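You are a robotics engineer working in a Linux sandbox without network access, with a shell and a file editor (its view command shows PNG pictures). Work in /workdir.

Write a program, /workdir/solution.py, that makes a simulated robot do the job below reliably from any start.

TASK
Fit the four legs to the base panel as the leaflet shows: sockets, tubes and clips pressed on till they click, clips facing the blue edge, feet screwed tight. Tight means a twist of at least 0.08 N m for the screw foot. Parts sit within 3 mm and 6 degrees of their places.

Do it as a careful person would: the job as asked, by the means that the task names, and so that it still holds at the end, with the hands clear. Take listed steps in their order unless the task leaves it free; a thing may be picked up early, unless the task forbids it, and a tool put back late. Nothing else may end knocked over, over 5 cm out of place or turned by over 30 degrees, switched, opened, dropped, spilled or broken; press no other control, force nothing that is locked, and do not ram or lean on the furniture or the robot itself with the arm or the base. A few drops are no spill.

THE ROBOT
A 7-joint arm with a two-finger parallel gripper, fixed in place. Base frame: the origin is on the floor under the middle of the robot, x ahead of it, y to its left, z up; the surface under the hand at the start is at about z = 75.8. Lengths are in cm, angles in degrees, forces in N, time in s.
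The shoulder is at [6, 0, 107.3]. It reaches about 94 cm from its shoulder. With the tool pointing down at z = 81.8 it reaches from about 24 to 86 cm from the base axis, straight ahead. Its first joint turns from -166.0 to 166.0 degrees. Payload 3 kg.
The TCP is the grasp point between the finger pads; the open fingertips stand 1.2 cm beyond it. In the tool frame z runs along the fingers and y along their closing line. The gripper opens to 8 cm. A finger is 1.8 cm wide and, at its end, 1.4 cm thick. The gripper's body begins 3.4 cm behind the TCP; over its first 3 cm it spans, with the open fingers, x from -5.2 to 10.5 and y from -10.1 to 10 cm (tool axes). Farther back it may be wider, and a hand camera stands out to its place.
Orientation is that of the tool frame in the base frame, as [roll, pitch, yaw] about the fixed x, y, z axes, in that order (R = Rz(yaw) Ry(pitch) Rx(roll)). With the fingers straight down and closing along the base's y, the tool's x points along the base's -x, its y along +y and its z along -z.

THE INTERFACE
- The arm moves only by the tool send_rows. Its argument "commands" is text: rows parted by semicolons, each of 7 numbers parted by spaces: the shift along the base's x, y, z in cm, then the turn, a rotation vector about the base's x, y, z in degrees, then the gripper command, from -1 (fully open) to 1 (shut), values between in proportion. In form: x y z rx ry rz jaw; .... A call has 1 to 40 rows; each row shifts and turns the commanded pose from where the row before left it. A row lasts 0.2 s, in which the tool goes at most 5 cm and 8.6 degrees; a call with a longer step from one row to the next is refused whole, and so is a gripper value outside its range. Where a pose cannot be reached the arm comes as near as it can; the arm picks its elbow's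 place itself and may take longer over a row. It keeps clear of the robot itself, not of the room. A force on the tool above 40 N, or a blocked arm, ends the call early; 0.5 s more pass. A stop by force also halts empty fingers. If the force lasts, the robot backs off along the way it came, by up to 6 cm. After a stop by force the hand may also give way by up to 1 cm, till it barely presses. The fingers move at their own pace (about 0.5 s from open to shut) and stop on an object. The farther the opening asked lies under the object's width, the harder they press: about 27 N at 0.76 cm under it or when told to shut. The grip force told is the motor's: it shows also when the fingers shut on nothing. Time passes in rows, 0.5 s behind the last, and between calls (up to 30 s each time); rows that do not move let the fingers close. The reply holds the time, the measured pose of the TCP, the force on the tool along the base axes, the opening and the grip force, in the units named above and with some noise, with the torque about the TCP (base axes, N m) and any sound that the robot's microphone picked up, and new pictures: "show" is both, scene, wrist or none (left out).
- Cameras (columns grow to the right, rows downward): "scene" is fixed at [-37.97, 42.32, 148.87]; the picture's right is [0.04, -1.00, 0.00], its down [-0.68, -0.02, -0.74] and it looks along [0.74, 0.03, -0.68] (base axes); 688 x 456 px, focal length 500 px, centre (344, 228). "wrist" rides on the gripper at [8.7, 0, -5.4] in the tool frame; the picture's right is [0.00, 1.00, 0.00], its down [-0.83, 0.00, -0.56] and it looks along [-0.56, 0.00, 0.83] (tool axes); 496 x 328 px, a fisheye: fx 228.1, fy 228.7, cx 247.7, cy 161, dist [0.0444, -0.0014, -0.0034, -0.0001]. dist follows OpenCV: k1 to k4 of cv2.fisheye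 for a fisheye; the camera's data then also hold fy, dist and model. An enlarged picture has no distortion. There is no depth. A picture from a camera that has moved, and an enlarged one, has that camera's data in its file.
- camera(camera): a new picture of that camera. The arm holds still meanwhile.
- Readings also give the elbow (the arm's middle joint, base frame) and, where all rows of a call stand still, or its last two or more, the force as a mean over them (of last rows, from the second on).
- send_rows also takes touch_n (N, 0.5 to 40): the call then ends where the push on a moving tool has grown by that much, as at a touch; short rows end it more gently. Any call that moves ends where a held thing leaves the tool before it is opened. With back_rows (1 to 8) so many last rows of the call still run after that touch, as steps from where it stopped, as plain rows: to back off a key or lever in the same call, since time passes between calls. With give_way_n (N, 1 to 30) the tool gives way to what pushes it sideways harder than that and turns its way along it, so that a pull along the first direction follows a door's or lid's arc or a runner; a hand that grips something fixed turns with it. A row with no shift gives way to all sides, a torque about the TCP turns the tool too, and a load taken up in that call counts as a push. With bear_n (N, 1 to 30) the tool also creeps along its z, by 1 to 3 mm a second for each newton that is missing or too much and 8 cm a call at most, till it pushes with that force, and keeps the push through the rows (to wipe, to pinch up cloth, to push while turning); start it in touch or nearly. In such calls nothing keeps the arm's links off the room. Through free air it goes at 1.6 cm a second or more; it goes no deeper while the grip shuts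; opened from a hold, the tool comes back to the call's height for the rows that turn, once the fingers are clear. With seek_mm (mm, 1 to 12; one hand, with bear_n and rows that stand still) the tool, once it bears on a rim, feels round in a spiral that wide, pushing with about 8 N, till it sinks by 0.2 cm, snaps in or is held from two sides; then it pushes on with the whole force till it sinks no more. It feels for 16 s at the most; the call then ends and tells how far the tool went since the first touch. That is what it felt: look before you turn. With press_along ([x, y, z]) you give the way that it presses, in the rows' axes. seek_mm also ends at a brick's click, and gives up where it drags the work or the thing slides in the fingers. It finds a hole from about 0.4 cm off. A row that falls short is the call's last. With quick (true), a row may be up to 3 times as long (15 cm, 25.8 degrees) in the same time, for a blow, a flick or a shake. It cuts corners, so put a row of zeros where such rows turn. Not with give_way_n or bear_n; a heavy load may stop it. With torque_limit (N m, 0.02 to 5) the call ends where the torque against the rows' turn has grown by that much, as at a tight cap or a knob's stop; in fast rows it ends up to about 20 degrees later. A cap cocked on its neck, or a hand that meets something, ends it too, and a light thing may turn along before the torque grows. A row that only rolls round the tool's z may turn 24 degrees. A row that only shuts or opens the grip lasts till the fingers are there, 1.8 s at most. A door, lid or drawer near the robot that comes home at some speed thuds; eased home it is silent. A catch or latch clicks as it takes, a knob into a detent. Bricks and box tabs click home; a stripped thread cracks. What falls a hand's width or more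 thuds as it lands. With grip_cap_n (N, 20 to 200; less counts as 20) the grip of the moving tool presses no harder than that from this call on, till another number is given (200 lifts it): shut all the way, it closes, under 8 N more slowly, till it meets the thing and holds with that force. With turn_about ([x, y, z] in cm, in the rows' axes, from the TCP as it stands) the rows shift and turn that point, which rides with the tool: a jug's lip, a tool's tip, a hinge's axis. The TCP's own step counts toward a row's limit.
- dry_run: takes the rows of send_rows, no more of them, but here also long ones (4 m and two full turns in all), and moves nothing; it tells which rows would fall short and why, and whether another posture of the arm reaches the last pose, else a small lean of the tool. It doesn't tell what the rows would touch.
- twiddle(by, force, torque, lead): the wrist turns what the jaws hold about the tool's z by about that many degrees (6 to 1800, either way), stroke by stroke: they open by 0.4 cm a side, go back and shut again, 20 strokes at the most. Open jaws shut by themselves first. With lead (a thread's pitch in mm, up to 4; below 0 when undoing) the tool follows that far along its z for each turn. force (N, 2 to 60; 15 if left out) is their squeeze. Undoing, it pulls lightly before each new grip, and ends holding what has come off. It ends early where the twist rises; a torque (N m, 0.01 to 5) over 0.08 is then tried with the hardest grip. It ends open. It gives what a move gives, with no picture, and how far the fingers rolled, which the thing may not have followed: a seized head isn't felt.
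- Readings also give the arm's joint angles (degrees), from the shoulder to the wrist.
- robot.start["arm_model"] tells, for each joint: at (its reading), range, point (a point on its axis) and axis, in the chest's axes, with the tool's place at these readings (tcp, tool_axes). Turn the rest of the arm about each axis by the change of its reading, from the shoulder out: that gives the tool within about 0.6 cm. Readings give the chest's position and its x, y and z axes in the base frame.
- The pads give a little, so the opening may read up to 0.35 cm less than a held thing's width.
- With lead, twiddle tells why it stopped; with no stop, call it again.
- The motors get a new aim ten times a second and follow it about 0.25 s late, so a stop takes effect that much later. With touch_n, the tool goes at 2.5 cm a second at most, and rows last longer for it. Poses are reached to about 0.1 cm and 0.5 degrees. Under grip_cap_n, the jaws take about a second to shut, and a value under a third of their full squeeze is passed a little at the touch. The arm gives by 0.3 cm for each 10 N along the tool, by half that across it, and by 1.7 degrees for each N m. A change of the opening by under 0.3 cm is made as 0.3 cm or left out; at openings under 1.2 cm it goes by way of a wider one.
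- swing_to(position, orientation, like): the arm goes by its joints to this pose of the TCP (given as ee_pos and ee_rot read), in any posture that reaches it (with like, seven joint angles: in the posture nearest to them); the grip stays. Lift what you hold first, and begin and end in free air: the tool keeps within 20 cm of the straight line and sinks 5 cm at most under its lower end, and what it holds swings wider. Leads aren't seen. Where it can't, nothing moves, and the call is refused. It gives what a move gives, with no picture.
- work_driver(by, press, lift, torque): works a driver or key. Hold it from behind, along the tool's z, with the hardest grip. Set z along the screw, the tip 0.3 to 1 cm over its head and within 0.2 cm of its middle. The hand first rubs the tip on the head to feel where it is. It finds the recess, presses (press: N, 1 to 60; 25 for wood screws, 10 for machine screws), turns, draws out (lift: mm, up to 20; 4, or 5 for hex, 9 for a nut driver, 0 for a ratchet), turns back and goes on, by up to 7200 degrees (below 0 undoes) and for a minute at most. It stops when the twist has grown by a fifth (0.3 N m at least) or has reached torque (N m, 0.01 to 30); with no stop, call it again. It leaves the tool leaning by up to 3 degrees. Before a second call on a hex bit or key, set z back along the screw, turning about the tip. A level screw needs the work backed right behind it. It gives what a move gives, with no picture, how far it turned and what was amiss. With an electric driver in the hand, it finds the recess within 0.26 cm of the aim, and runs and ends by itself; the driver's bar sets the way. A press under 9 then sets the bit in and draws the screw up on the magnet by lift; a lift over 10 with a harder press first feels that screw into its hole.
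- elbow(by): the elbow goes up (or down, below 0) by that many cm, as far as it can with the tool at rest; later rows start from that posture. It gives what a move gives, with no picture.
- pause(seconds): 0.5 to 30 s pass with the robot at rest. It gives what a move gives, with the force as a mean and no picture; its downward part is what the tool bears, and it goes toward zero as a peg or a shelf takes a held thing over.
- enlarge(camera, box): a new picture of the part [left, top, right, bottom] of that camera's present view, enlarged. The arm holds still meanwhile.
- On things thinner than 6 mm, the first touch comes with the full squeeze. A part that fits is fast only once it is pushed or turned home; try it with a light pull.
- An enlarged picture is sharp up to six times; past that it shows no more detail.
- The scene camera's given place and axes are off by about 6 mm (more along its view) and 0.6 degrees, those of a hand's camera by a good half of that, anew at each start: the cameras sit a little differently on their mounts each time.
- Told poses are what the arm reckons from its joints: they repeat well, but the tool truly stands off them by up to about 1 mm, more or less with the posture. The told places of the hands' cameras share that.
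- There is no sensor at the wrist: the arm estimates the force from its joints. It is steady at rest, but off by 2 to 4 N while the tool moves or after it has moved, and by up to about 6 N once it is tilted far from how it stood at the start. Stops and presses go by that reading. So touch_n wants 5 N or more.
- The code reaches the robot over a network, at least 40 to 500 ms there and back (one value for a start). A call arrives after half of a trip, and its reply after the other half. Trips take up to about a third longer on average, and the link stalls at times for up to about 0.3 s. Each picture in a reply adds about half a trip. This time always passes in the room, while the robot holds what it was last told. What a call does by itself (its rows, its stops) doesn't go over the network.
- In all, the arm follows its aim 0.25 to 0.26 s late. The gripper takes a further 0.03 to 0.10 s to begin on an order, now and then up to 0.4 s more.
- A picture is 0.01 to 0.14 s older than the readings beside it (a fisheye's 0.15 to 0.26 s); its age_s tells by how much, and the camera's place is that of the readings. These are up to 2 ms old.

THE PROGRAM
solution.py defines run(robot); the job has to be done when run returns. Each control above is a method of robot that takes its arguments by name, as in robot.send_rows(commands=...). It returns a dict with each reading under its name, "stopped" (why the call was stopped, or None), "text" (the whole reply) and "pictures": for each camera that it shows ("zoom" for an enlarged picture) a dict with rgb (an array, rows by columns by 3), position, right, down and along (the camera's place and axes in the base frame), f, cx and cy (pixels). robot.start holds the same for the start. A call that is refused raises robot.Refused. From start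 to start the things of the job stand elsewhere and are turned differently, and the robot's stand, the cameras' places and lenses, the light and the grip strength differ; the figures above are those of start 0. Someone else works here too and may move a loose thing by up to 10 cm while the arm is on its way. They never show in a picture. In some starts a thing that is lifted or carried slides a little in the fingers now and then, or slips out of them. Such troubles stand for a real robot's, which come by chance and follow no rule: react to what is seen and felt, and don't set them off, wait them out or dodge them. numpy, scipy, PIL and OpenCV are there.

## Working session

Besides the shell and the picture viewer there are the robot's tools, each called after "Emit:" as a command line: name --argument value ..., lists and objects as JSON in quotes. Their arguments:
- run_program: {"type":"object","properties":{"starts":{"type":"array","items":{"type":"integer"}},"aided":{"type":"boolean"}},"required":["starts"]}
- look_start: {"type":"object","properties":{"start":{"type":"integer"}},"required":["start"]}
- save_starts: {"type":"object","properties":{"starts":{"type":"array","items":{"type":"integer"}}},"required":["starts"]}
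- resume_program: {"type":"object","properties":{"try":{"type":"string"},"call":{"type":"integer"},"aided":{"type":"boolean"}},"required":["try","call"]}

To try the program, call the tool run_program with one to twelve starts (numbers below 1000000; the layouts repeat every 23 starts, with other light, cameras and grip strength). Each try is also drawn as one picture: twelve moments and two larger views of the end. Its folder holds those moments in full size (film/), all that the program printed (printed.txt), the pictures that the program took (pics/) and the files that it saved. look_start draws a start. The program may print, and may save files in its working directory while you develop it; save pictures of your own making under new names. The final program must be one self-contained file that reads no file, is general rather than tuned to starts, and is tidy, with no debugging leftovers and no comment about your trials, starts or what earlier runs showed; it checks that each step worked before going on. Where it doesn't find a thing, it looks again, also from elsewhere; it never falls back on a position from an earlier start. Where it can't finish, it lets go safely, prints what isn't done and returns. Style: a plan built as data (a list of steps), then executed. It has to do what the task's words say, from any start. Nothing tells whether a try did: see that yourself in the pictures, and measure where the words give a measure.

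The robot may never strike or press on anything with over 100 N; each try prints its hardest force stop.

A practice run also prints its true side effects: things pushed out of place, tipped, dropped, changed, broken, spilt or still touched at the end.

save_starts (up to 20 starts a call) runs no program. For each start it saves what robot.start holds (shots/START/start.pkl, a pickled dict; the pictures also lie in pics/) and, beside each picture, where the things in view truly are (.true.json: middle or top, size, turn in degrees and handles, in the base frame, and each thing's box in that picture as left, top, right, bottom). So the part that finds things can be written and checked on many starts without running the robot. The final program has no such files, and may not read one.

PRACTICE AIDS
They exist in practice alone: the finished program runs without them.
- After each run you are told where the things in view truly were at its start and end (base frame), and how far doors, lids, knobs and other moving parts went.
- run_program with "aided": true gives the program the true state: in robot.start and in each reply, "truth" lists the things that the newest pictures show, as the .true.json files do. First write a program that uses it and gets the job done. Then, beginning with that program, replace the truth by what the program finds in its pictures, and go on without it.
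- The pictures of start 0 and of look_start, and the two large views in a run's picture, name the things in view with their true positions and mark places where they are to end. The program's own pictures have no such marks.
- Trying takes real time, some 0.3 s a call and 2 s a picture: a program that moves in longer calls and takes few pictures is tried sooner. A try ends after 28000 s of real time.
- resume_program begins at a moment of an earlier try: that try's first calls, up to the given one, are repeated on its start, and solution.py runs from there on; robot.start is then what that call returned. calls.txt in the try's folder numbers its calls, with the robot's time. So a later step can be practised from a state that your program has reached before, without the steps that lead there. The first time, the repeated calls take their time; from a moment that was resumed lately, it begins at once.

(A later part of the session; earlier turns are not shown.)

```bash
cd /workdir; sed -n 1,270p src/70_job.py
```

```text
# ---------------------------------------------------------------- the job

@dataclass(frozen=True)
class Seat:
    """Where a kind of part ends: heights are those of its base."""
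    home: float     # over the panel's top
    rise: float     # over home, where it is clear of its host
    entered: float  # over home, where it has found its way in
    host: Shape


SEATS = {SOCKET: Seat(-1.05, 2.2, 0.8, HOLES), TUBE: Seat(0.55, 3.5, 0.85, SOCKET),
         CLIP: Seat(2.9, 10.3, 0.85, TUBE), FOOT: Seat(9.3, 3.8, 1.4, TUBE)}
SPINS = {SOCKET: range(0, 360, 90), TUBE: range(0, 360, 10), CLIP: [0], FOOT: range(0, 360, 10)}
FRAMING = {SOCKET: 5.5, TUBE: 8.0, CLIP: 5.5, FOOT: 5.5}
FIRMLY_HELD, LOOSELY_HELD = (0.3, 0.08, 0.3, 0.8, 1.2, 1.5), (0.5, 0.1, 0.5, 1.5, 5.0, 5.0)
BORE_CONTRAST = 0.27
TIGHT = 0.15
THREAD_PITCH, THREAD_LENGTH = 3.0, 0.9   # mm; cm

# Views in the panel's frame: x, y, distance, radius, slant, and heading of the camera.
PANEL_VIEWS = [(-3, 0, 34, 22, 0, 0), (-5, 10, 25, 14, 0, 120), (-5, -10, 25, 14, 0, 240), (0, 0, 32, 22, 25, 180)]
WIDE_SURVEY = [(-10, y) for y in (-46, -23, 0, 23, 46)] + [(16, y) for y in (44, 22, 0, -22, -44)]
CLOSE_SURVEY = [(x, side * y) for x, side in ((-14, 1), (4, -1), (22, 1)) for y in range(-54, 55, 18)]
UNKNOWN = Shape("unknown", [Solid((20, -45, -2), (55, 50, 32)), Solid((-21, -65, -2), (35, 65, 11))])


def bore_contrast(tube, z, view, others):
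    """How much darker the middle of a tube's end is than its rim; None if the view does not tell."""
    points = apply(tube.pose, [[radius * heading(way) + z * Z for way in range(0, 360, 10)]
                               for radius in (0.7, 0.9, 1.22, 1.33)])
    seen = (view.shows(points) & ~hidden(points.reshape(-1, 3), view.eye, others).reshape(4, -1)).all(0)
    if seen.mean() < 0.6 or angle_between(view.eye - points[0, 0], tube.pose[:3, 2] * (1 if z else -1)) > 66:
        return None
    light = sample(view.log_rgb.mean(-1), view.project(points))[:, seen]
    return float(np.percentile(light[2:].mean(0) - light[:2].mean(0), 70))


def turned_over(tube_pose):
    return tube_pose @ shift(z=TUBE_LENGTH) @ turn(Y, 180)


def aligned(goal, part):
    """Of the poses that are as good as the goal, the one nearest to a part's present pose."""
    if part.shape is CLIP and part.pose[:3, 2] @ goal[:3, 2] < 0:
        return goal @ shift(z=CLIP_HEIGHT) @ turn(X, 180)
    relative = inverse(goal) @ part.pose
    spin = bearing([relative[0, 0] + relative[1, 1], relative[1, 0] - relative[0, 1]])
    return goal @ turn(Z, {SOCKET: 90 * round(spin / 90), CLIP: 0}.get(part.shape, spin))


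class Job:
    def __init__(self, robot):
        self.arm = Arm(robot)
        self.planner = Planner(self.arm.chain)
        self.bench, self.panel_views = None, []
        self.legs = [{} for _ in LEG_PLACES]
        self.last_place = None

    # ------------------------------------------------------------ looking

    def find_panel(self):
        arm = self.arm
        panel, score = guess_panel(View(arm.robot.camera(camera="scene")["pictures"]["scene"]))
        views = []
        for x, y, distance, radius, slant, way in PANEL_VIEWS if score > 0.6 else ():
            point = apply(panel, (x, y, 0))
            view = arm.look(point, radius, eyes_over(point, distance, (0, 12, 25), slant),
                            [Thing(UNKNOWN, panel), Thing(WALLS, panel)], bearing(panel[:3, 0]) + way)
            if view and not views:
                panel, holes = match_holes(view, panel)
                view = view if holes >= 8 else None
            views += [view] if view else []
        if len(views) >= 3:
            mount, panel, residual, used = calibrate(views, panel)
            if used >= 3 and residual < 1.2:
                arm.mount, arm.table = mount, Thing(OVER_TABLE, panel)
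                self.bench, self.panel_views = Bench(panel), views
                return
        arm.swing(arm.joints + [30, -10, 0, 0, 0, 0, 0])
        raise Trouble("the panel is not to be seen")

    def sweep(self, places, distance, things):
        points = [apply(self.bench.panel.pose, (x, y, 0)) for x, y in places]
        views = [self.arm.look(point, distance * 2 / 3, eyes_over(point, distance), things) for point in points]
        return [view for view in views if view]

    def survey(self):
        bench = self.bench
        things = bench.things + [Thing(UNKNOWN, bench.panel.pose)]
        views = self.panel_views + self.sweep(WIDE_SURVEY, 36, things)
        self.arm.mount, panel, _, _ = calibrate(views, bench.panel.pose)
        self.bench = bench = Bench(panel)
        bench.take_stock(views)
        if any(bench.missing(shape) for shape in COUNTS) or not bench.all_of(LEAFLET):
            bench.take_stock(views + self.sweep(CLOSE_SURVEY, 28, things))
        if not bench.all_of(LEAFLET):
            bench.things.append(Thing(Shape("unknown", UNKNOWN.solids[:1]), panel, fitted=True))

    def look_around(self, point):
        """Brings the surroundings of a point up to date, and searches on while something is missing."""
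        bench, point = self.bench, np.append(point[:2], PANEL_Z)
        sides = bearing(point - self.arm.chain.shoulder) + np.array([[110, 140, 80], [-110, -140, -80]])
        views = [self.arm.look(point, 19, eyes_over(point, 30, (0, 15, 30), 15, ways), bench.things) for ways in sides]
        views = [view for view in views if view]
        bench.take_stock(views)
        if any(bench.missing(shape) for shape in SEATS):
            bench.take_stock(views + self.sweep(WIDE_SURVEY, 36, bench.things))

    def find_mouth(self, tube):
        """Looks at a tube's ends and turns its frame so that the open one is on top."""
        others = self.bench.besides(tube)
        contrasts, used = {0.0: [], TUBE_LENGTH: []}, []
        ends = sorted(contrasts, key=lambda z: np.linalg.norm(apply(tube.pose, z * Z) - self.arm.chain.shoulder))
        self.last_place = tube.middle
        for slant, z in itertools.product((50, 35), ends):
            point, outward = apply(tube.pose, z * Z), tube.pose[:3, 2] * (1 if z else -1)
            face = apply(tube.pose, rim(1.3, z)[:, :3]) + 0.4 * outward
            eyes = [(eye, cost + (angle_between(eye - point, outward) / 35) ** 2) for distance in (17, 24)
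                    for eye, cost in eyes_over(point, distance, (0, 20, 35, 50, 65), slant, range(0, 360, 15))
                    if angle_between(eye - point, outward) < 62 and hidden(face, eye, others).mean() < 0.2
                    and all(angle_between(eye - point, earlier - point) > 15 for earlier in used)]
            view = self.arm.look(point, 7, eyes, self.bench.things)
            if view is None:
                continue
            used.append(view.eye)
            self.see_again(tube, view)
            contrast = bore_contrast(tube, z, view, others)
            contrasts[z] += [] if contrast is None else [contrast]
            if max(contrasts[z], default=0) > BORE_CONTRAST + 0.08 or sum(map(len, contrasts.values())) >= 3:
                break
        if not any(contrasts.values()):
            raise Trouble("the tube's ends are not to be seen")
        if max(contrasts[0.0], default=BORE_CONTRAST) > max(contrasts[TUBE_LENGTH], default=BORE_CONTRAST):
            tube.pose = turned_over(tube.pose)
        tube.ends_known = True

    def see_again(self, part, view):
        """Refines a part's pose from a close view."""
        others = self.bench.besides(part)
        again = fit(part, [view], others, (0.5, 0.5, 0.05, 0.4, 0.4, 8), spreads=(0.4, 0.2, 0.1, 0.05))
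        if again.score < CONVINCING or np.linalg.norm(again.middle - part.middle) > 1.2:
            raise Trouble(f"the {part.shape.name} is not where it was")
        part.pose = again.pose

    def see_load(self, view):
        """Measures how the held part sits in the hand, where it may have slid."""
        arm = self.arm

        def fitted(slide, freedom):
            guess = replace(arm.load, pose=arm.pose @ slide @ arm.load.pose)
            return fit(guess, [view], (), freedom, arm.pose, (0.4, 0.25, 0.15, 0.08, 0.04))

        best = fitted(np.eye(4), FIRMLY_HELD)
        slides = [(0, 0, 0)] + [slide for size in (1, -1, 2, -2) if best.score < 0.72
                                for slide in size * np.diag([0.6, 0.6, 10])]
        slid = max((fitted(shift(x, 0, z) @ turn(Y, angle), LOOSELY_HELD) for x, z, angle in slides),
                   key=lambda thing: thing.score)
        best = slid if slid.score > best.score + 0.05 else best
        if best.score < 0.3:
            raise Trouble("the part is not to be made out in the hand")
        arm.load.pose = inverse(arm.pose) @ best.pose
        return best

    # ------------------------------------------------------------ taking and setting down

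    def take(self, plan):
        """Grips a part after a last look at it."""
        arm, part = self.arm, plan.part
        self.last_place = part.middle
        arm.open_to(plan.opening)
        arm.come_to(plan.joints, between(plan.tool, plan.path[0], 3), self.bench.things)
        planned = part.pose
        self.see_again(part, arm.picture(part.middle, FRAMING[part.shape]))
        path = part.pose @ inverse(planned) @ np.array(plan.path)
        arm.settle_at(path[0], 0.1)
        for tool in path[1:]:
            if not arm.feel_along(tool, 0.5 if len(path) == 2 else 0.3):
                raise Trouble("something is in the fingers' way")
        arm.settle_at(path[-1], 0.1)
        arm.open_to(0)
        if not -0.6 < arm.opening - plan.grip.width < 0.3:
            raise Trouble(f"the fingers did not close on the {part.shape.name}")
        arm.load, arm.load_width = replace(part, pose=inverse(plan.grip.pose)), plan.grip.width
        self.bench.things.remove(part)

    def lift(self, height):
        if not self.arm.glide(moved(self.arm.pose, height * Z), pace=0.8):
            raise Trouble(f"the part did not come up: {self.arm.reply['stopped']}")

    def carry_over(self, goals, rise, costs=0.0):
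        """Brings the held part over one of the goals; gives the plan for setting it down."""
        arm = self.arm
        grip = Grip(inverse(arm.load.pose), arm.load_width)
        for plan in itertools.islice(self.planner.plans(goals, [grip], self.bench.things, rise, costs), 6):
            above = arm.chain.follow(plan.joints, between(plan.tool, moved(plan.tool, rise * Z), 4))
            if above is not None and arm.travel(above[-1], self.bench.things):
                arm.settle_at(moved(plan.tool, rise * Z), 0.15)
                return plan
        raise Trouble("there is no way to set the part down")

    def let_go(self, opening):
        """Opens the fingers; gives the part, now on the bench again."""
        arm = self.arm
        part, arm.load = replace(arm.load, pose=arm.pose @ arm.load.pose), None
        self.bench.things.append(part)
        self.last_place = part.middle
        arm.open_to(opening)
        return part

    def withdraw(self):
        """Takes the open hand back along its axis, or upward if that way is barred."""
        arm, start = self.arm, self.arm.pose
        if not arm.glide(start @ shift(z=-APPROACH), pace=1.0):
            arm.glide(start, pace=1.0)
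            self.lift(2 * APPROACH)

    def set_down(self, stages, costs=0.0):
        arm = self.arm
        spins = SPINS[arm.load.shape]
        goals = [replace(stage, pose=stage.pose @ turn(Z, spin)) for stage in stages for spin in spins]
        plan = self.carry_over(goals, LIFT, np.repeat(np.broadcast_to(costs, len(stages)), len(spins)))
        held = self.see_load(arm.picture(apply(arm.pose, arm.load.middle), 6.5))
        tool = aligned(plan.part.pose, held) @ inverse(arm.load.pose)
        arm.settle_at(moved(tool, 1.0 * Z), 0.15)
        arm.feel_along(tool, 0.25)
        self.let_go(plan.opening)
        self.withdraw()

    def stages(self, part, spare_panel=False):
        """Free places to rest a part on, in all its ways of resting, with their costs."""
        bench = self.bench
        others = [thing for thing in bench.besides(part) if thing.shape is not WALLS]
        table = Grid(bench.panel.pose, (-13, 26), (-56, 57), 2).points(TABLE_Z + 1).reshape(-1, 3)
        room = np.minimum.reduce([thing.distance(table) for thing in others])
        reach = np.linalg.norm((table - self.arm.chain.shoulder)[:, :2], axis=1)
        dear = 0.4 * np.maximum(11 - room, 0) + ((reach - 60) / 12) ** 2 + np.linalg.norm(table - part.middle, axis=1) / 60
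        spots = [] if spare_panel else [(apply(bench.panel.pose, (x, 0, 0)), 0.0) for x in (4, -4)]
        for index in np.argsort(dear):
            if len(spots) < 7 and room[index] > 4 and all(np.linalg.norm(table[index] - spot) > 8 for spot, _ in spots):
                spots.append((table[index] - Z, dear[index]))
        stages, costs = [], []
        for (spot, cost), (poses, oddness) in itertools.product(spots, rests(part.shape)):
            if part.shape is TUBE and poses[0, 2, 2] > 0.5:
                continue
            for way in range(0, 360, 20) if len(poses) > 1 else [0]:
                stage = replace(part, pose=moved(turn(Z, way) @ poses[0], spot))
                points = apply(stage.pose, part.shape.skin)
                if gap_to(others, points[points[:, 2] > spot[2] + 0.9], enough=1) > 0.8:
                    stages.append(stage)
                    costs.append(cost + 40 * oddness + 2 * (abs(stage.pose[2, 2] - part.pose[2, 2]) > 0.3))
        return stages, np.array(costs)

    def is_pinned(self, part, things):
        """Whether lifting a part would upset another."""
        loose = [thing for thing in things if thing is not part and thing.shape in SEATS and not thing.fitted]
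        points = apply(part.pose, part.shape.skin)
        return gap_to(loose, np.array([points + height * Z for height in (1, 2, 3)])) < min(gap_to(loose, points), 0.2) - 0.1

    def move(self, pick, stage):
        self.take(pick)
        self.lift(LIFT)
        self.set_down([stage])

    def way_aside(self, part, point):
        """How to move a part well away from a point: (pick, stage), or None."""
        stages, costs = self.stages(part, spare_panel=True)
        near = np.array([np.linalg.norm(stage.middle - point) < 16 for stage in stages])
        return self.planner.staging(part, GRIPS[part.shape], stages, costs + 20 * near, self.bench.things)
```

```bash
cd /workdir; sed -n 270,510p src/70_job.py; cat dev/dbg.py
```

```text
    def prepare(self, part, finals):
        """Makes a part easier to take: sets it down elsewhere, or moves a neighbour out of the way."""
        things = self.bench.things
        way = not self.is_pinned(part, things) and self.planner.staging(part, finals, *self.stages(part), things)
        for other in sorted(self.loose(*SEATS), key=lambda other: np.linalg.norm(other.middle - part.middle))[1:4]:
            rest = self.bench.besides(other)
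            if not way and np.linalg.norm(other.middle - part.middle) < 18 and not self.is_pinned(part, rest) and next(
                    self.planner.picks(part, GRIPS[part.shape], rest), None):
                way = self.way_aside(other, part.middle)
        if way:
            self.move(*way)
        return bool(way)

    def loose(self, *shapes):
        return [thing for thing in self.bench.things if thing.shape in shapes and not thing.fitted]

    def lying_on(self, goal):
        """The loose parts that are in the way of a part going to its goal."""
        rise = SEATS[goal.shape].rise
        column = np.array([apply(goal.pose, goal.shape.skin) + height * Z for height in (0, rise / 2, rise)])
        return [part for part in self.loose(*SEATS) if gap_to([part], column) < 1.2]

    def fetch(self, goal, rise):
        """Takes a part in a grip with which it can be brought to a goal."""
        bench, shape = self.bench, goal.shape
        if not self.loose(shape):
            bench.take_stock(self.sweep(CLOSE_SURVEY, 28, bench.things))
        for _ in range(8):
            in_the_way = self.lying_on(goal)
            strays = [part for part in in_the_way if part.shape is not shape or part is not in_the_way[0]]
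            if strays and (way := self.way_aside(strays[0], goal.middle)):
                self.move(*way)
                continue
            finals = self.planner.fitting_grips(goal, [thing for thing in bench.things if thing not in in_the_way], rise)
            parts = [part for part in in_the_way if part.shape is shape] or sorted(self.loose(shape), key=lambda part: (
                part.failures, shape is TUBE and not part.ends_known, np.linalg.norm(part.middle - goal.middle)))
            if not parts:
                raise Trouble(f"no {shape.name} is to be seen")
            plans = []
            for part in parts:
                if shape is TUBE and not part.ends_known and not plans:
                    self.find_mouth(part)
                if (shape is not TUBE or part.ends_known) and not self.is_pinned(part, bench.things):
                    plans += itertools.islice(self.planner.picks(part, finals, bench.things), 1)
            if plans:
                plan = min(plans, key=lambda plan: plan.cost + 3 * plan.part.failures)
                plan.part.failures += 1
                self.take(plan)
                return self.lift(max(LIFT, rise * (plan.part in in_the_way)))
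            if not any(self.prepare(part, finals) for part in parts):
                break
        raise Trouble(f"no {shape.name} can be gripped")

    # ------------------------------------------------------------ fitting

    def seat_of(self, shape, leg):
        return Thing(shape, self.bench.panel.pose @ pose(LEG_PLACES[leg] + SEATS[shape].home * Z))

    def aim(self, goal, host):
        """Looks at the held part and at its host; gives the tool's pose for home."""
        arm, target = self.arm, goal.pose
        middle = apply(arm.pose, arm.load.middle)
        view = arm.picture(middle if goal.shape is TUBE else middle - 1.2 * Z, FRAMING[goal.shape])
        held = self.see_load(view)
        if goal.shape is TUBE and held.failures < 3 and (bore_contrast(held, TUBE_LENGTH, view, []) or 1) < BORE_CONTRAST:
            arm.load.pose = turned_over(arm.load.pose)
            raise Trouble("the tube's mouth is not on top")
        mouth = apply(host.pose, host.shape.middle + host.shape.bounds.half[2] * Z)
        if view.shows(mouth):
            seen = fit(host, [view], [held], (0.12, 0.12, 0.02, 0.2, 0.2, 0.3), pose(mouth), (0.2, 0.1, 0.05))
            if seen.score > 0.3:
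                target = moved(target, (apply(seen.pose @ inverse(host.pose), mouth) - mouth) * [1, 1, 0])
        return aligned(target, held) @ inverse(arm.load.pose)

    def insert(self, goal, host):
        """Lowers the held part into its seat and, but for a foot, presses it till it clicks."""
        arm, seat = self.arm, SEATS[goal.shape]
        for count in range(3):
            home = self.aim(goal, host)
            arm.settle_at(moved(home, (seat.rise - 0.6) * Z))
            arm.sounds.clear()
            unloaded = arm.force[2]
            arm.feel_along(moved(home, (seat.entered - 0.4) * Z), 0.3)
            if count and arm.pose[2, 3] - home[2, 3] > seat.entered:
                arm.seek()
                arm.feel_along(moved(arm.pose, (home[2, 3] + seat.entered - 0.4 - arm.pose[2, 3]) * Z), 0.3)
            if arm.pose[2, 3] - home[2, 3] < seat.entered and (
                    goal.shape is FOOT or arm.press(home[2, 3] - 0.7, unloaded)):
                return
            self.lift(home[2, 3] + seat.rise - arm.pose[2, 3])
        raise Trouble(f"the {goal.shape.name} does not go home")

    def confirm(self, part):
        """Gives a seated part as it is seen, if need be from elsewhere; None if it is not there."""
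        view = self.arm.picture(part.middle, FRAMING[part.shape])
        for turned in (0, 120, 240):
            if turned:
                eyes = eyes_over(part.middle, 22, (15, 30, 45), 30, bearing(view.eye - part.middle) + np.arange(60, 181, 30))
                view = self.arm.look(part.middle, FRAMING[part.shape], eyes, self.bench.things) or view
            seen = fit(part, [view], self.bench.besides(part), (0.2, 0.2, 0.1, 1.5, 1.5, 8))
            turned_by = np.linalg.norm(difference(part.pose, aligned(seen.pose, part))[1])
            if seen.score > CONVINCING and np.linalg.norm(seen.middle - part.middle) < 0.45 and turned_by < 4.5:
                return seen
        return None

    def give_up(self, part, leg):
        """Counts a part as loose again."""
        part.fitted = False
        del self.legs[leg][part.shape]
        raise Trouble(f"the {part.shape.name} is not in its seat")

    def fit_part(self, shape, leg):
        goal, seat, parts = self.seat_of(shape, leg), SEATS[shape], self.legs[leg]
        if shape not in parts:
            self.fetch(goal, seat.rise)
            plan = self.carry_over([replace(goal, pose=goal.pose @ turn(Z, spin)) for spin in SPINS[shape]], seat.rise)
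            self.insert(goal, parts.get(seat.host) or Thing(HOLES, self.bench.panel.pose @ pose(LEG_PLACES[leg])))
            part = parts[shape] = self.let_go(plan.opening)
            part.pose, part.fitted = aligned(goal.pose, part), True
            if shape is FOOT:
                part.pose = moved(part.pose, THREAD_LENGTH * Z)
            self.withdraw()
        if not self.confirm(parts[shape]):
            self.give_up(parts[shape], leg)

    def screw_tight(self, leg):
        if FOOT not in self.legs[leg]:
            self.fit_part(FOOT, leg)
        arm, foot, goal = self.arm, self.legs[leg][FOOT], self.seat_of(FOOT, leg)
        upright = [grip for grip in GRIPS[FOOT] if grip.kind == (0, 0)]
        plans = list(itertools.islice(self.planner.plans([foot], upright, self.bench.things), 12))
        if not plans:
            raise Trouble("the foot is out of reach")
        plan = min(plans, key=lambda plan: plan.cost + abs(plan.joints[6] - arm.joints[6]) / 90 + (plan.joints[6] / 90) ** 2)
        arm.open_to(7.0)
        arm.come_to(plan.joints, between(plan.tool, plan.path[0], 3), self.bench.things)
        seen = self.confirm(foot) or self.give_up(foot, leg)
        tool = moved(plan.tool, seen.middle - foot.middle)
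        arm.come_to(plan.joints, between(tool, tool @ shift(z=-APPROACH), 3), self.bench.things)
        if not arm.feel_along(tool):
            raise Trouble("something is in the fingers' way")
        arm.settle_at(tool)
        tight = any("rose to the torque" in arm.call("twiddle", by=720, force=15, torque=TIGHT, lead=THREAD_PITCH)["text"]
                    for _ in range(4))
        foot.pose = moved(foot.pose, max(arm.pose[2, 3] - tool[2, 3], goal.middle[2] - foot.middle[2]) * Z)
        arm.open_to(7.0)
        self.withdraw()
        seen = self.confirm(foot)
        if not (tight and seen and seen.middle[2] - goal.middle[2] < 0.25):
            raise Trouble("the foot did not come down tight")

    # ------------------------------------------------------------ after trouble

    def free_hand(self):
        arm = self.arm
        if arm.load:
            self.lift(2.0)
            self.set_down(*self.stages(replace(arm.load, pose=arm.pose @ arm.load.pose)))
        elif self.last_place is not None:
            if arm.opening < 0.5:
                self.last_place = arm.pose[:3, 3]
            if arm.body().gap(self.bench.things, arm.joints) < 1.5:
                arm.open_to(max(arm.opening + 1.0, 4 * (1 - arm.jaw)))
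                self.withdraw()
        arm.open_to(8)

    def recover(self):
        """Frees the hand and looks at the place where it last worked."""
        self.free_hand()
        if self.last_place is not None:
            self.look_around(self.last_place)

    def park(self):
        point = apply(self.bench.panel.pose, (-3, 0, 0))
        self.arm.open_to(8)
        if not self.arm.look(point, 26, eyes_over(point, 42), self.bench.things):
            self.lift(2 * APPROACH)

    def stand_down(self):
        """Leaves the work undone, with nothing in the hand."""
        arm = self.arm
        with suppress(Trouble):
            self.free_hand()
        with suppress(Trouble):
            if arm.load:
                arm.feel_along(moved(arm.pose, (TABLE_Z - arm.pose[2, 3]) * Z))
                self.let_go(arm.opening + 1.5)
                self.withdraw()
            if self.bench:
                self.park()


# ---------------------------------------------------------------- the plan

@dataclass(frozen=True)
class Step:
    name: str
    action: Callable
    arguments: tuple = ()
    tries: int = 5


LEG_NAMES = ("rear left", "rear right", "front left", "front right")
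FRONT_LEGS = (2, 3)


def build_plan():
    steps = [Step("find the panel", Job.find_panel), Step("survey the table", Job.survey)]
    for shape, legs in ((SOCKET, range(4)), (TUBE, range(4)), (CLIP, FRONT_LEGS)):
        steps += [Step(f"press on the {LEG_NAMES[leg]} {shape.name}", Job.fit_part, (shape, leg)) for leg in legs]
    for leg in range(4):
        steps += [Step(f"put in the {LEG_NAMES[leg]} foot", Job.fit_part, (FOOT, leg)),
                  Step(f"screw the {LEG_NAMES[leg]} foot tight", Job.screw_tight, (leg,))]
    return steps + [Step("take the hand away", Job.park)]


def carry_out(job, step):
    for count in range(step.tries):
        try:
            if count:
                job.recover()
            step.action(job, *step.arguments)
            return True
        except Trouble as trouble:
            print(f"{step.name}: {trouble}")
    return False


def run(robot):
    job, steps = Job(robot), build_plan()
    for index, step in enumerate(steps):
        if not carry_out(job, step):
            job.stand_down()
            print("Not done:", "; ".join(step.name for step in steps[index:]))
            return
    print("All four legs are fitted.")
# ---- development aids
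import pickle, time, builtins, traceback
np.set_printoptions(precision=2, suppress=True, linewidth=200)
_log=open('log.txt','w'); _t0=time.time(); _S=dict(n=0,truth=None)
def log(*a): builtins.print(*[('%.2f'%x if isinstance(x,float) else x) for x in a],file=_log,flush=True)
def print(*a): builtins.print(*a); log('!!',*a)
_call=Arm.call
def _c(self,name,**a):
    _S['n']+=1
    try: return _call(self,name,**a)
    finally:
        r=self.reply
        extra=[t.split('; the commanded')[0] for t in r['text'].split('\n') if not t.startswith(('clock','ee_','force:','ft_','gripper_w','grip_f','joint a','elbow','chest','joints allow','mean f','stops so','truth'))]
        log('   ',_S['n'],name[:5],r['clock'],r['ee_pos'],r['ee_rot'],'F',self.force.round(1).tolist(),'w',r['gripper_width'],'q',self.joints.round().astype(int).tolist() if name=='swing_to' else '',('dq %.1f'%np.abs(self.joints-a['like']).max()) if 'like' in a else '',{k:v for k,v in a.items() if k not in('commands','like','position','orientation')} or '','|'.join(extra)[:400])
Arm.call=_c
_pic=Arm.picture
def _p(self,point,radius):
    rob=self.robot
    class Spy:
        start=rob.start
        def enlarge(s,**k):
            r=rob.enlarge(**k); _S['truth']=r.get('truth'); return r
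    self.robot=Spy()
    try: v=_pic(self,point,radius)
    finally: self.robot=rob
    _S['n']+=1; v.n=_S['n']; job=_S.get('job')
    pickle.dump(dict(rgb=v.rgb,told=v.told,f=v.focal,c=v.centre,tool=v.tool,opening=v.opening,mount=self.mount,point=point,truth=_S['truth'],load=self.load and (self.load.shape.name,self.load.pose),things=job and job.bench and [(t.shape.name,t.pose,t.fitted) for t in job.bench.things]),open('v%04d.pkl'%v.n,'wb'))
    log('   ',v.n,'picture',np.round(point,1),radius)
    return v
Arm.picture=_p
def _tr(t):
    l=[x for x in _S['truth'] or [] if t.shape.name in x['name']]
    if not l: return ''
    x=min(l,key=lambda x:np.linalg.norm(x['centre']-t.middle)); return 'TRUE-est %s yaw %s tilt %s'%(np.array(x['centre'])-t.middle,x['yaw'],x['tilt'])
def _d(a,b):
    m=inverse(a)@b; return '%s %s'%(m[:3,3],np.degrees(Rotation.from_matrix(m[:3,:3]).as_rotvec()).round(1))
def _wrap(name,before=None,after=None):
    f=getattr(Job,name)
    def g(self,*a,**k):
        _S['job']=self; keep=before(self,*a) if before else None
        r=f(self,*a,**k)
        if after: after(self,r,keep,*a)
        return r
    setattr(Job,name,g)
def _stock(s): log('stock',[s.bench.missing(x) for x in COUNTS],' '.join('%s%.2f'%(t.shape.name[0],t.score) for t in s.bench.things if not t.fitted),'T',time.time()-_t0)
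_wrap('fit_part',lambda s,shape,leg:log('==',shape.name,leg,'T',time.time()-_t0))
_wrap('screw_tight',lambda s,leg:log('== screw',leg))
_wrap('survey',after=lambda s,r,k:(log('mount',s.arm.mount[:3,3]),_stock(s)))
_wrap('look_around',after=lambda s,r,k,p:_stock(s))
_wrap('recover',lambda s:log('recover'))
_wrap('take',lambda s,p:log('take',p.part.shape.name,p.part.middle,p.grip.kind,'cost',float(p.cost),'open',float(p.opening),'path',len(p.path)),lambda s,r,k,p:log('took w',s.arm.opening))
_wrap('set_down',lambda s,st,*a:log('set_down',st[0].middle,len(st)))
_wrap('see_again',lambda s,p,v:p.middle,lambda s,r,k,p,v:log('see_again',v.n,p.middle-k,'score',float(match(p,[v],s.bench.besides(p))),_tr(p)))
_wrap('see_load',lambda s,v:s.arm.load.pose,lambda s,r,k,v:log('see_load',v.n,'score',float(r.score),'tcp moved',_d(np.eye(4),s.arm.load.pose@inverse(k)),_tr(r)))
_wrap('aim',after=lambda s,r,k,g,h:log('aim offset',((r@s.arm.load.pose)[:3,3]-g.pose[:3,3])[:2]))
_wrap('confirm',after=lambda s,r,k,p:log('confirm',_S['n'],*(('score',float(r.score),'off',r.middle-p.middle,_d(aligned(p.pose,r),r.pose).split('] ')[1]) if r else ('FAILED',)),_tr(p).replace('est','goal')))
_bc=bore_contrast
def bore_contrast(t,z,v,o):
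    r=_bc(t,z,v,o); log('bore',v.n,z,r); return r
_run=run
def run(robot):
    try: _run(robot)
    except Exception: log(traceback.format_exc()); raise
    finally:
        import resource; log('END T',time.time()-_t0,'calls',_S['n'],'cpu',time.process_time(),'MB',resource.getrusage(0).ru_maxrss//1024)
```

```bash
cd /workdir; cat src/30_fit.py
```

```text
# ---------------------------------------------------------------- fitting shapes to pictures

def outline(shape, eye):
    """The edge points seen from `eye` (part's frame), their tangents, and which are its contour.

    At a contour point the cross product of sight line and tangent points off the part.
    """
    rows = [shape.edges]
    for radius, bottom, top in shape.flanks:
        if math.hypot(eye[0], eye[1]) > 1.02 * radius:
            aside = math.degrees(math.acos(radius / math.hypot(eye[0], eye[1])))
            for foot in radius * heading(bearing(eye) + aside), radius * heading(bearing(eye) - aside):
                if shape.distance(foot + (bottom + top) / 2 * Z) < 0.05:
                    rows.append(line(foot + bottom * Z, foot + top * Z))
    points, tangents = np.hsplit(np.vstack(rows), 2)
    normals = np.cross(unit(points - eye), tangents)
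    left, right = (shape.hit(eye, unit(points + side * unit(normals) - eye)) for side in (0.07, -0.07))
    seen = (np.maximum(left, right) > np.linalg.norm(points - eye, axis=1) - 0.25)
    seen &= (np.linalg.norm(normals, axis=1) > 0.3) & (np.isfinite(left) | np.isfinite(right))
    tangents = np.where(np.isinf(right)[:, None], -tangents, tangents)
    return points[seen], tangents[seen], (np.isinf(left) | np.isinf(right))[seen]


class Trace:
    """A thing's visible edge points in one view, with the picture's edges across each of them."""

    def __init__(self, thing, view, others, reach):
        points, tangents, contour = outline(thing.shape, apply(inverse(thing.pose), view.eye))
        points, tangents = apply(thing.pose, points), tangents @ thing.pose[:3, :3].T
        seen = view.shows(points) & ~hidden(points, view.eye, others)
        self.share = seen.sum() / max(len(seen), 1)
        self.points, tangents, self.contour = points[seen], tangents[seen], contour[seen]
        self.normals = unit(np.cross(self.points - view.eye, tangents))
        self.scale = view.focal / max(view.depth(thing.middle), 5)
        self.offsets = np.arange(-math.ceil(reach * self.scale) - 1, math.ceil(reach * self.scale) + 2) / self.scale
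        self.peaks = self.places = np.zeros((len(self.points), len(self.offsets) - 2))
        if not len(self.points):
            return
        pixels = view.project(self.points[:, None] + self.normals[:, None] * self.offsets[:, None])
        along = unit(view.project(self.points + 0.01 * tangents) - view.project(self.points))[:, None]
        across = along[..., ::-1] * [1, -1]
        across *= np.sign((across * (pixels[:, -1:] - pixels[:, :1])).sum(-1, keepdims=True))
        gradient = sum(sample(view.gradient, pixels + step * along) for step in (-1.2, 0, 1.2)) / 3
        slope = (gradient * across).sum(-1)
        signed = (self.contour & (thing.shape.shade == "black"))[:, None]
        slope = np.where(signed, np.maximum(slope, 0), np.abs(slope))
        before, here, after = slope[:, :-2], slope[:, 1:-1], slope[:, 2:]
        aligned = np.clip(5 * here / (np.linalg.norm(gradient, axis=-1)[:, 1:-1] + 1e-9) - 3.7, 0, 1)
        self.peaks = ((here >= before) & (here > after)) * view.strength(here) * aligned
        self.bold = np.sqrt(here / (here + 0.1))
        fraction = 0.5 * (before - after) / np.minimum(before - 2 * here + after, -1e-9)
        self.places = self.offsets[1:-1] + np.clip(fraction, -0.5, 0.5) / self.scale

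    def pull(self, shifts, spread):
        """Where the picture draws each point to, and how surely."""
        spread = max(spread, 0.8 / self.scale)
        votes = self.peaks * self.bold * np.exp(-0.5 * ((self.places - shifts[:, None]) / spread) ** 2)
        total = votes.sum(1) + 1e-9
        return (votes * self.places).sum(1) / total, total / (total + 0.12) / spread ** 2

    def support(self):
        slack = max(0.08, 1.2 / self.scale)
        return (self.peaks * np.exp(-0.5 * (self.places / slack) ** 4)).max(1)


def hidden(points, eye, things):
    """Which points lie behind one of the things."""
    distances = np.linalg.norm(points - eye, axis=1)
    rays, result = unit(points - eye), np.zeros(len(points), bool)
    for thing in things if len(points) else ():
        off_ray = np.linalg.norm(np.cross(thing.middle - eye, rays), axis=1)
        if off_ray.min() < np.linalg.norm(thing.shape.bounds.half):
            result |= thing.hit(eye, rays) < distances - 0.35
    return result


ON_LEVEL = (1.5, 1.5, 0.05, 0.4, 0.4, 30)


def fit(thing, views, others=(), freedom=ON_LEVEL, pivot=None, spreads=(0.3, 0.15, 0.08, 0.04)):
    """The thing moved so that its edges match the views, with its score.

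    `freedom` tells how far it is likely to shift and turn along the axes of `pivot`.
    """
    pivot = pose(thing.middle) if pivot is None else pivot
    back, start = inverse(pivot), thing.pose
    stiffness = np.diag(1 / np.append(freedom[:3], np.radians(freedom[3:])) ** 2)
    thing = replace(thing)
    for spread in spreads:
        traces = [Trace(thing, view, others, 2.5 * spread + 0.1) for view in views]
        traces = [trace for trace in traces if len(trace.points)]
        if not traces:
            break
        normals = np.vstack([trace.normals for trace in traces]) @ pivot[:3, :3]
        levers = apply(back, np.vstack([trace.points for trace in traces]))
        jacobian = np.hstack([normals, np.cross(levers, normals)])
        cuts = np.cumsum([len(trace.points) for trace in traces])[:-1]
        so_far = back @ thing.pose @ inverse(start) @ pivot
        so_far = np.append(so_far[:3, 3], Rotation.from_matrix(so_far[:3, :3]).as_rotvec())
        step = np.zeros(6)
        for _ in range(4):
            pulls = [trace.pull(shifts, spread) for trace, shifts in zip(traces, np.split(jacobian @ step, cuts))]
            wanted, weights = np.hstack(pulls)
            weighted = jacobian.T * weights * 0.2
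            step = np.linalg.solve(weighted @ jacobian + stiffness, weighted @ wanted - stiffness @ so_far)
        thing.pose = pivot @ twist(step) @ back @ thing.pose
    thing.score = match(thing, views, others)
    return thing


def match(thing, views, others=()):
    """The share of a thing's edges that the views show where they should be."""
    found, expected = 0.0, 12.0
    for view in views:
        trace = Trace(thing, view, others, 0.15)
        if len(trace.points):
            weights = np.where(trace.contour, 1.0, 0.15 if thing.shape.shade == "black" else 0.7)
            found, expected = found + weights @ trace.support(), expected + weights.sum()
    return found / expected
```

```bash
cd /workdir; cat src/35_find.py; cat dev/probe2.py; ls runs; nproc; free -m; df -h . | tail -1
```

```text
# ---------------------------------------------------------------- finding things

COUNTS = {SOCKET: 4, TUBE: 4, CLIP: 2, FOOT: 4, BLOCK: 2}
TILE = 4.4
CONVINCING = 0.42

# The ranges of lightness and warmth, against the table's, that go with each shade.
SHADES = {"black": ((-9, -0.45), (-9, 0.25)), "grey": ((-9, -0.4), (-9, 0.25)),
          "white": ((-0.45, 9), (-9, 0.25)), "wood": ((-9, 9), (0.25, 9))}

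# The ways in which a thing can rest: a tilt, the headings to try with it, and how unusual it is.
RESTS = {
    SOCKET: [(turn(Y, 0), range(0, 90, 10), 0), (turn(Y, 180), range(0, 90, 10), 0.12),
             (turn(Y, 107), range(0, 360, 15), 0.1)],
    TUBE: [(turn(Y, 0), [0], 0.03), (turn(Y, 90), range(0, 180, 4), 0)],
    CLIP: [(turn(Y, 0), range(0, 360, 9), 0), (turn(Y, -90), range(0, 180, 10), 0.12),
           (turn(Y, 90), range(0, 180, 10), 0.12), (turn(Y, 5.5) @ turn(X, 90), range(0, 360, 12), 0.12)],
    FOOT: [(turn(Y, 0), [0], 0), (turn(Y, 180), [0], 0.05), (turn(Y, 67.5), range(0, 360, 10), 0)],
    BLOCK: [(turn(Y, 0), range(0, 180, 2), 0)]}


@lru_cache(maxsize=None)
def rests(shape):
    """For each way of resting, its poses with the middle over the origin and the base at z = 0."""
    ways = []
    for tilt, headings, oddness in RESTS[shape]:
        offset = -apply(tilt, shape.middle)
        offset[2] = -apply(tilt, shape.skin)[:, 2].min()
        ways.append((np.array([turn(Z, degrees) @ moved(tilt, offset) for degrees in headings]), oddness))
    return ways


@lru_cache(maxsize=None)
def sketch(shape, direction):
    """A thinned outline as seen from afar: points, tangents, whether signed, and weights."""
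    points, tangents, contour = outline(shape, shape.middle + 38 * unit(direction))
    weights = np.where(contour, 1.0, 0.0 if shape.shade == "black" else 0.7)
    kept = np.nonzero(weights)[0]
    kept = kept[::len(kept) // 60 + 1]
    return points[kept], tangents[kept], contour[kept] & (shape.shade == "black"), weights[kept]


def scan(shape, poses, views, radius, step=0.2):
    """Slides poses over their level; gives the thing whose outline lies best on the views' edges."""
    ticks = np.arange(-radius, radius + step / 2, step)
    shifts = np.stack(np.meshgrid(ticks, ticks, [0.0]), -1).reshape(-1, 3)
    middle = apply(poses[0], shape.middle)
    totals, counts = np.zeros((len(poses), len(shifts)), np.float32), np.full(len(poses), 25.0)
    for view in views:
        maps = view.edge_maps
        offsets = np.round(view.project(middle + shifts) - view.project(middle)).astype(np.int32)
        offsets = offsets[:, 0] + offsets[:, 1] * maps.shape[2]
        directions = np.round(7 * unit(apply(inverse(poses), [view.eye])[:, 0] - shape.middle))
        for index, placed in enumerate(poses):
            points, tangents, signed, weights = sketch(shape, tuple(directions[index]))
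            points, tangents = apply(placed, points), tangents @ placed[:3, :3].T
            pixels, seen = view.project(points), view.shows(points)
            along = view.project(points + 0.05 * tangents) - pixels
            bins = np.round(np.arctan2(along[:, 0], -along[:, 1]) * 8 / np.pi).astype(int) % 16
            cells = np.ravel_multi_index((np.where(signed, bins, 16 + bins % 8)[seen],
                                          *np.round(pixels[seen, ::-1]).astype(int).T), maps.shape)
            totals[index] += weights[seen].astype(np.float32) @ maps.take(cells[:, None] + offsets, mode="clip")
            counts[index] += weights[seen].sum()
    scores = totals / counts[:, None] / 255
    index, spot = np.unravel_index(scores.argmax(), scores.shape)
    return Thing(shape, moved(poses[index], shifts[spot]), float(scores[index, spot]))


def has_its_colour(thing, views, others=()):
    samples = []
    for view in views:
        points = apply(thing.pose, thing.shape.skin)
        points = points[view.shows(points) & ~hidden(points, view.eye, [thing, *others])]
        ring = thing.middle + rim(np.linalg.norm(thing.shape.bounds.half) + 0.5, 0)[:, :3]
        ring = ring[view.shows(ring)]
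        if len(points) > 20 and len(ring) > 10:
            inside, around = (sample(view.log_rgb, view.project(group)[None])[0] for group in (points, ring))
            samples.append([np.median(inside[:, 0]) - np.percentile(around[:, 0], 70),
                            np.median(warmth(inside)) - view.neutral])
    return bool(samples) and all(
        low < value < high for value, (low, high) in zip(np.median(samples, axis=0), SHADES[thing.shape.shade]))


def best_views(views, point, count=3):
    """The views that show the surroundings of a point best."""
    patch = point + [[0, 0, 0], [3, 3, 0], [3, -3, 0], [-3, 3, 0], [-3, -3, 0]]
    worth = [view.shows(patch).sum() - angle_between(view.eye - point, Z) / 60 for view in views]
    return [views[index] for index in np.argsort(worth)[::-1][:count] if worth[index] > 1.3]


def could_show(shape, views, point):
    """A quick test of whether a thing's colour and some edges are to be seen around a point."""
    patch = point + 0.25 * np.stack(np.meshgrid(range(-13, 14), range(-13, 14), [0]), -1)[:, :, 0]
    pixels = views[0].project(patch)
    colour = sample(views[0].log_rgb, pixels)
    woody = warmth(colour) - views[0].neutral > 0.25
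    if shape.shade == "wood":
        return woody.mean() > 0.25
    edges = views[0].strength(np.linalg.norm(sample(views[0].gradient, pixels), axis=-1)) > 0.5
    dark = colour[..., 0] < np.percentile(views[0].log_rgb[::8, ::8, 0], 70) - 0.5
    return edges.sum() > 15 and (~woody & (dark == (shape.shade != "white"))).sum() > 25


def distinct(things, apart):
    """The best of the things that lie at about the same place."""
    kept = []
    for thing in sorted(things, key=lambda thing: -thing.score):
        if all(np.linalg.norm(thing.middle - other.middle) > apart for other in kept):
            kept.append(thing)
    return kept


class Bench:
    """What is known to stand on the table."""

    def __init__(self, panel):
        self.panel = Thing(PANEL, panel, fitted=True)
        self.things = [self.panel, Thing(WALLS, panel, fitted=True)]

    def all_of(self, shape):
        return [thing for thing in self.things if thing.shape is shape]

    def besides(self, thing):
        return [other for other in self.things if other is not thing]

    def missing(self, shape):
        return COUNTS[shape] - len(self.all_of(shape))

    def levels(self, shape, point, margin):
        """The heights at which a part may rest near a point: table, panel, block or a block's hole."""
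        low = np.append(point[:2], TABLE_Z + 0.9)
        levels = [TABLE_Z] if self.panel.distance(low) > -0.85 else []
        if self.panel.distance(low) < margin:
            levels.append(PANEL_Z)
        if any(block.distance(low) < margin for block in self.all_of(BLOCK)) and shape is not BLOCK:
            levels.append(TABLE_Z + BLOCK_HEIGHT)
            if shape in (TUBE, FOOT):
                levels.append(TABLE_Z + BLOCK_HEIGHT - STEM_LENGTH)
        return levels

    def tiles(self):
        grid = Grid(self.panel.pose, (TABLE_X[0] + 1, TABLE_X[1]), (TABLE_Y[0] + 1, TABLE_Y[1]), TILE)
        points = grid.points(TABLE_Z).reshape(-1, 3)
        free = np.hypot(points[:, 0], points[:, 1]) < 102
        for leaflet in self.all_of(LEAFLET):
            free &= leaflet.distance(points) > 0.5
        return points[free]

    def find_leaflet(self, views):
        guesses = []
        for u, v in itertools.product(np.arange(18, 46, 4), np.arange(-32, 33, 4)):
            base = self.panel.pose @ shift(u, v, TABLE_Z - PANEL_Z)
            poses = np.array([base @ turn(Z, degrees) for degrees in np.arange(-24, 24.1, 1.0)])
            guesses.append(scan(LEAFLET, poses, best_views(views, apply(base, (3, -13, 6)), 2), 2.0))
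        fits = [fit(guess, views, freedom=(1.5, 1.5, 0.1, 0.3, 0.3, 5)) for guess in distinct(guesses, 1)[:6]]
        best = max(fits, key=lambda thing: thing.score)
        if best.score > CONVINCING:
            self.things.append(best)

    def refine(self, thing, views):
        """The thing fitted as lying on a level, or freely if that suits the views much better."""
        others = self.besides(thing)
        base = thing.base
        level = min(self.levels(thing.shape, thing.middle, 0.5), key=lambda z: abs(z - base))
        flat = fit(replace(thing, pose=moved(thing.pose, (level - base) * Z)), views, others)
        free = fit(thing, views, others, (1.5, 1.5, 0.5, 8, 8, 30))
        plausible = len(views) > 1 and -0.3 < free.base - TABLE_Z and abs(free.base - base) < 1.0
        return free if plausible and free.score > flat.score + 0.1 else flat

    def has_room_for(self, thing):
        u, v, _ = apply(inverse(self.panel.pose), thing.middle)
        if not (TABLE_X[0] < u < TABLE_X[1] and TABLE_Y[0] + 1 < v < TABLE_Y[1] - 1):
            return False
        points = apply(thing.pose, thing.shape.skin)
        upright = thing.pose[2, 2] > 0.9 and thing.shape in (TUBE, FOOT)
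        return all(np.mean(other.distance(points) < -0.15) < 0.04 and other.distance(thing.middle) > -0.15
                   and (other.shape in (PANEL, WALLS, LEAFLET, BLOCK) or thing.shape is BLOCK
                        or np.linalg.norm(other.middle - thing.middle) > 2.2)
                   for other in self.besides(thing) if not (upright and other.shape is BLOCK))

    def search(self, views, shapes):
        """Adds the missing things of these shapes that the views show."""
        tiles = [(point, best_views(views, point + 2.5 * Z)) for point in self.tiles()]
        found = []
        for shape in shapes:
            if self.missing(shape) <= 0:
                continue
            likely = [(point, seen) for point, seen in tiles if seen and could_show(shape, seen, point + 2.5 * Z)]
            for poses, oddness in rests(shape):
                guesses = [scan(shape, moved(poses, np.append(point[:2], level)), seen, TILE / 2)
                           for point, seen in likely for level in self.levels(shape, point, TILE / 2)]
                guesses = [guess for guess in guesses if guess.score > 0.28 and self.has_room_for(guess) and any(
                    abs(level - guess.base) < 0.1 for level in self.levels(shape, guess.middle, 0.5))]
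                for guess in distinct(guesses, 2)[:self.missing(shape) + 4]:
                    seen = best_views(views, guess.middle, 4)
                    thing = self.refine(guess, seen)
                    if thing.score - oddness > CONVINCING and has_its_colour(thing, seen, self.things):
                        found.append((thing.score - oddness, thing))
        for _, thing in sorted(found, key=lambda entry: -entry[0]):
            if self.missing(thing.shape) > 0 and self.has_room_for(thing):
                self.things.append(thing)

    def take_stock(self, views):
        """Brings the loose things up to date and looks for what is missing."""
        for thing in [thing for thing in self.things if thing.shape in COUNTS and not thing.fitted]:
            seen = [view for view in best_views(views, thing.middle, 4)
                    if Trace(thing, view, self.besides(thing), 0.1).share > 0.6]
            if seen:
                again = self.refine(thing, seen)
                if again.score > max(CONVINCING, 0.7 * min(thing.score, 0.8)):
                    thing.pose = again.pose
                else:
                    self.things.remove(thing)
        if not self.all_of(LEAFLET):
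            self.find_leaflet(views)
        self.search(views, [BLOCK])
        self.search(views, [SOCKET, TUBE, CLIP, FOOT])
def run(robot):
    import pickle as pk
    st=dict(robot.start); full=pk.load(open('/workdir/shots/11/start.pkl','rb'))
    for k in ('arm_model','pictures'): st.setdefault(k,full[k])
    class Rb:
        start=st; Refused=robot.Refused
        def __getattr__(s,n): return getattr(robot,n)
    arm=Arm(Rb()); arm.jaw=1.0
    def see(tag):
        r=robot.camera(camera='wrist')
        log(tag,arm.reply['ft_torque'],[(t['name'][-6:],t['centre'],t['tilt']) for t in r['truth'] if np.hypot(*(np.array(t['centre'][:2])-(63.2,20)))<1.5])
    see('before')
    for i in range(3):
        arm.rows([[0, 0, -0.15, 0, 0, 0], np.zeros(6), np.zeros(6)]); see('pressed')
        if arm.has_clicked(): break
    arm.rows([[0, 0, 0.03 * max(arm.force[2] - 3.1 - 2, 0), 0, 0, 0], np.zeros(6), np.zeros(6)]); see('eased')
    arm.open_to(5.1); see('open')
    for i in range(3):
        arm.glide(arm.pose@shift(z=-2),1.0); see('back')
002_start0
003_start0
005_start0
006_start0
007_start0
008_start0
009_start1
010_start1
011_start0
011_start11
011_start13
011_start14
011_start16
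011_start4
011_start5
011_start7
011_start8
011_start9
012_start1
012_start10
012_start12
012_start15
012_start17
012_start18
012_start19
012_start2
012_start3
012_start6
013_start1
013_start11
014_start23
014_start27
014_start28
014_start30
014_start34
014_start36
015_start28
016_start34
017_start34
2
               total        used        free      shared  buff/cache   available
Mem:            3984         359        3576          13         275        3625
Swap:              0           0           0
/dev/vda        252G  2.7G   79G   4% /
```

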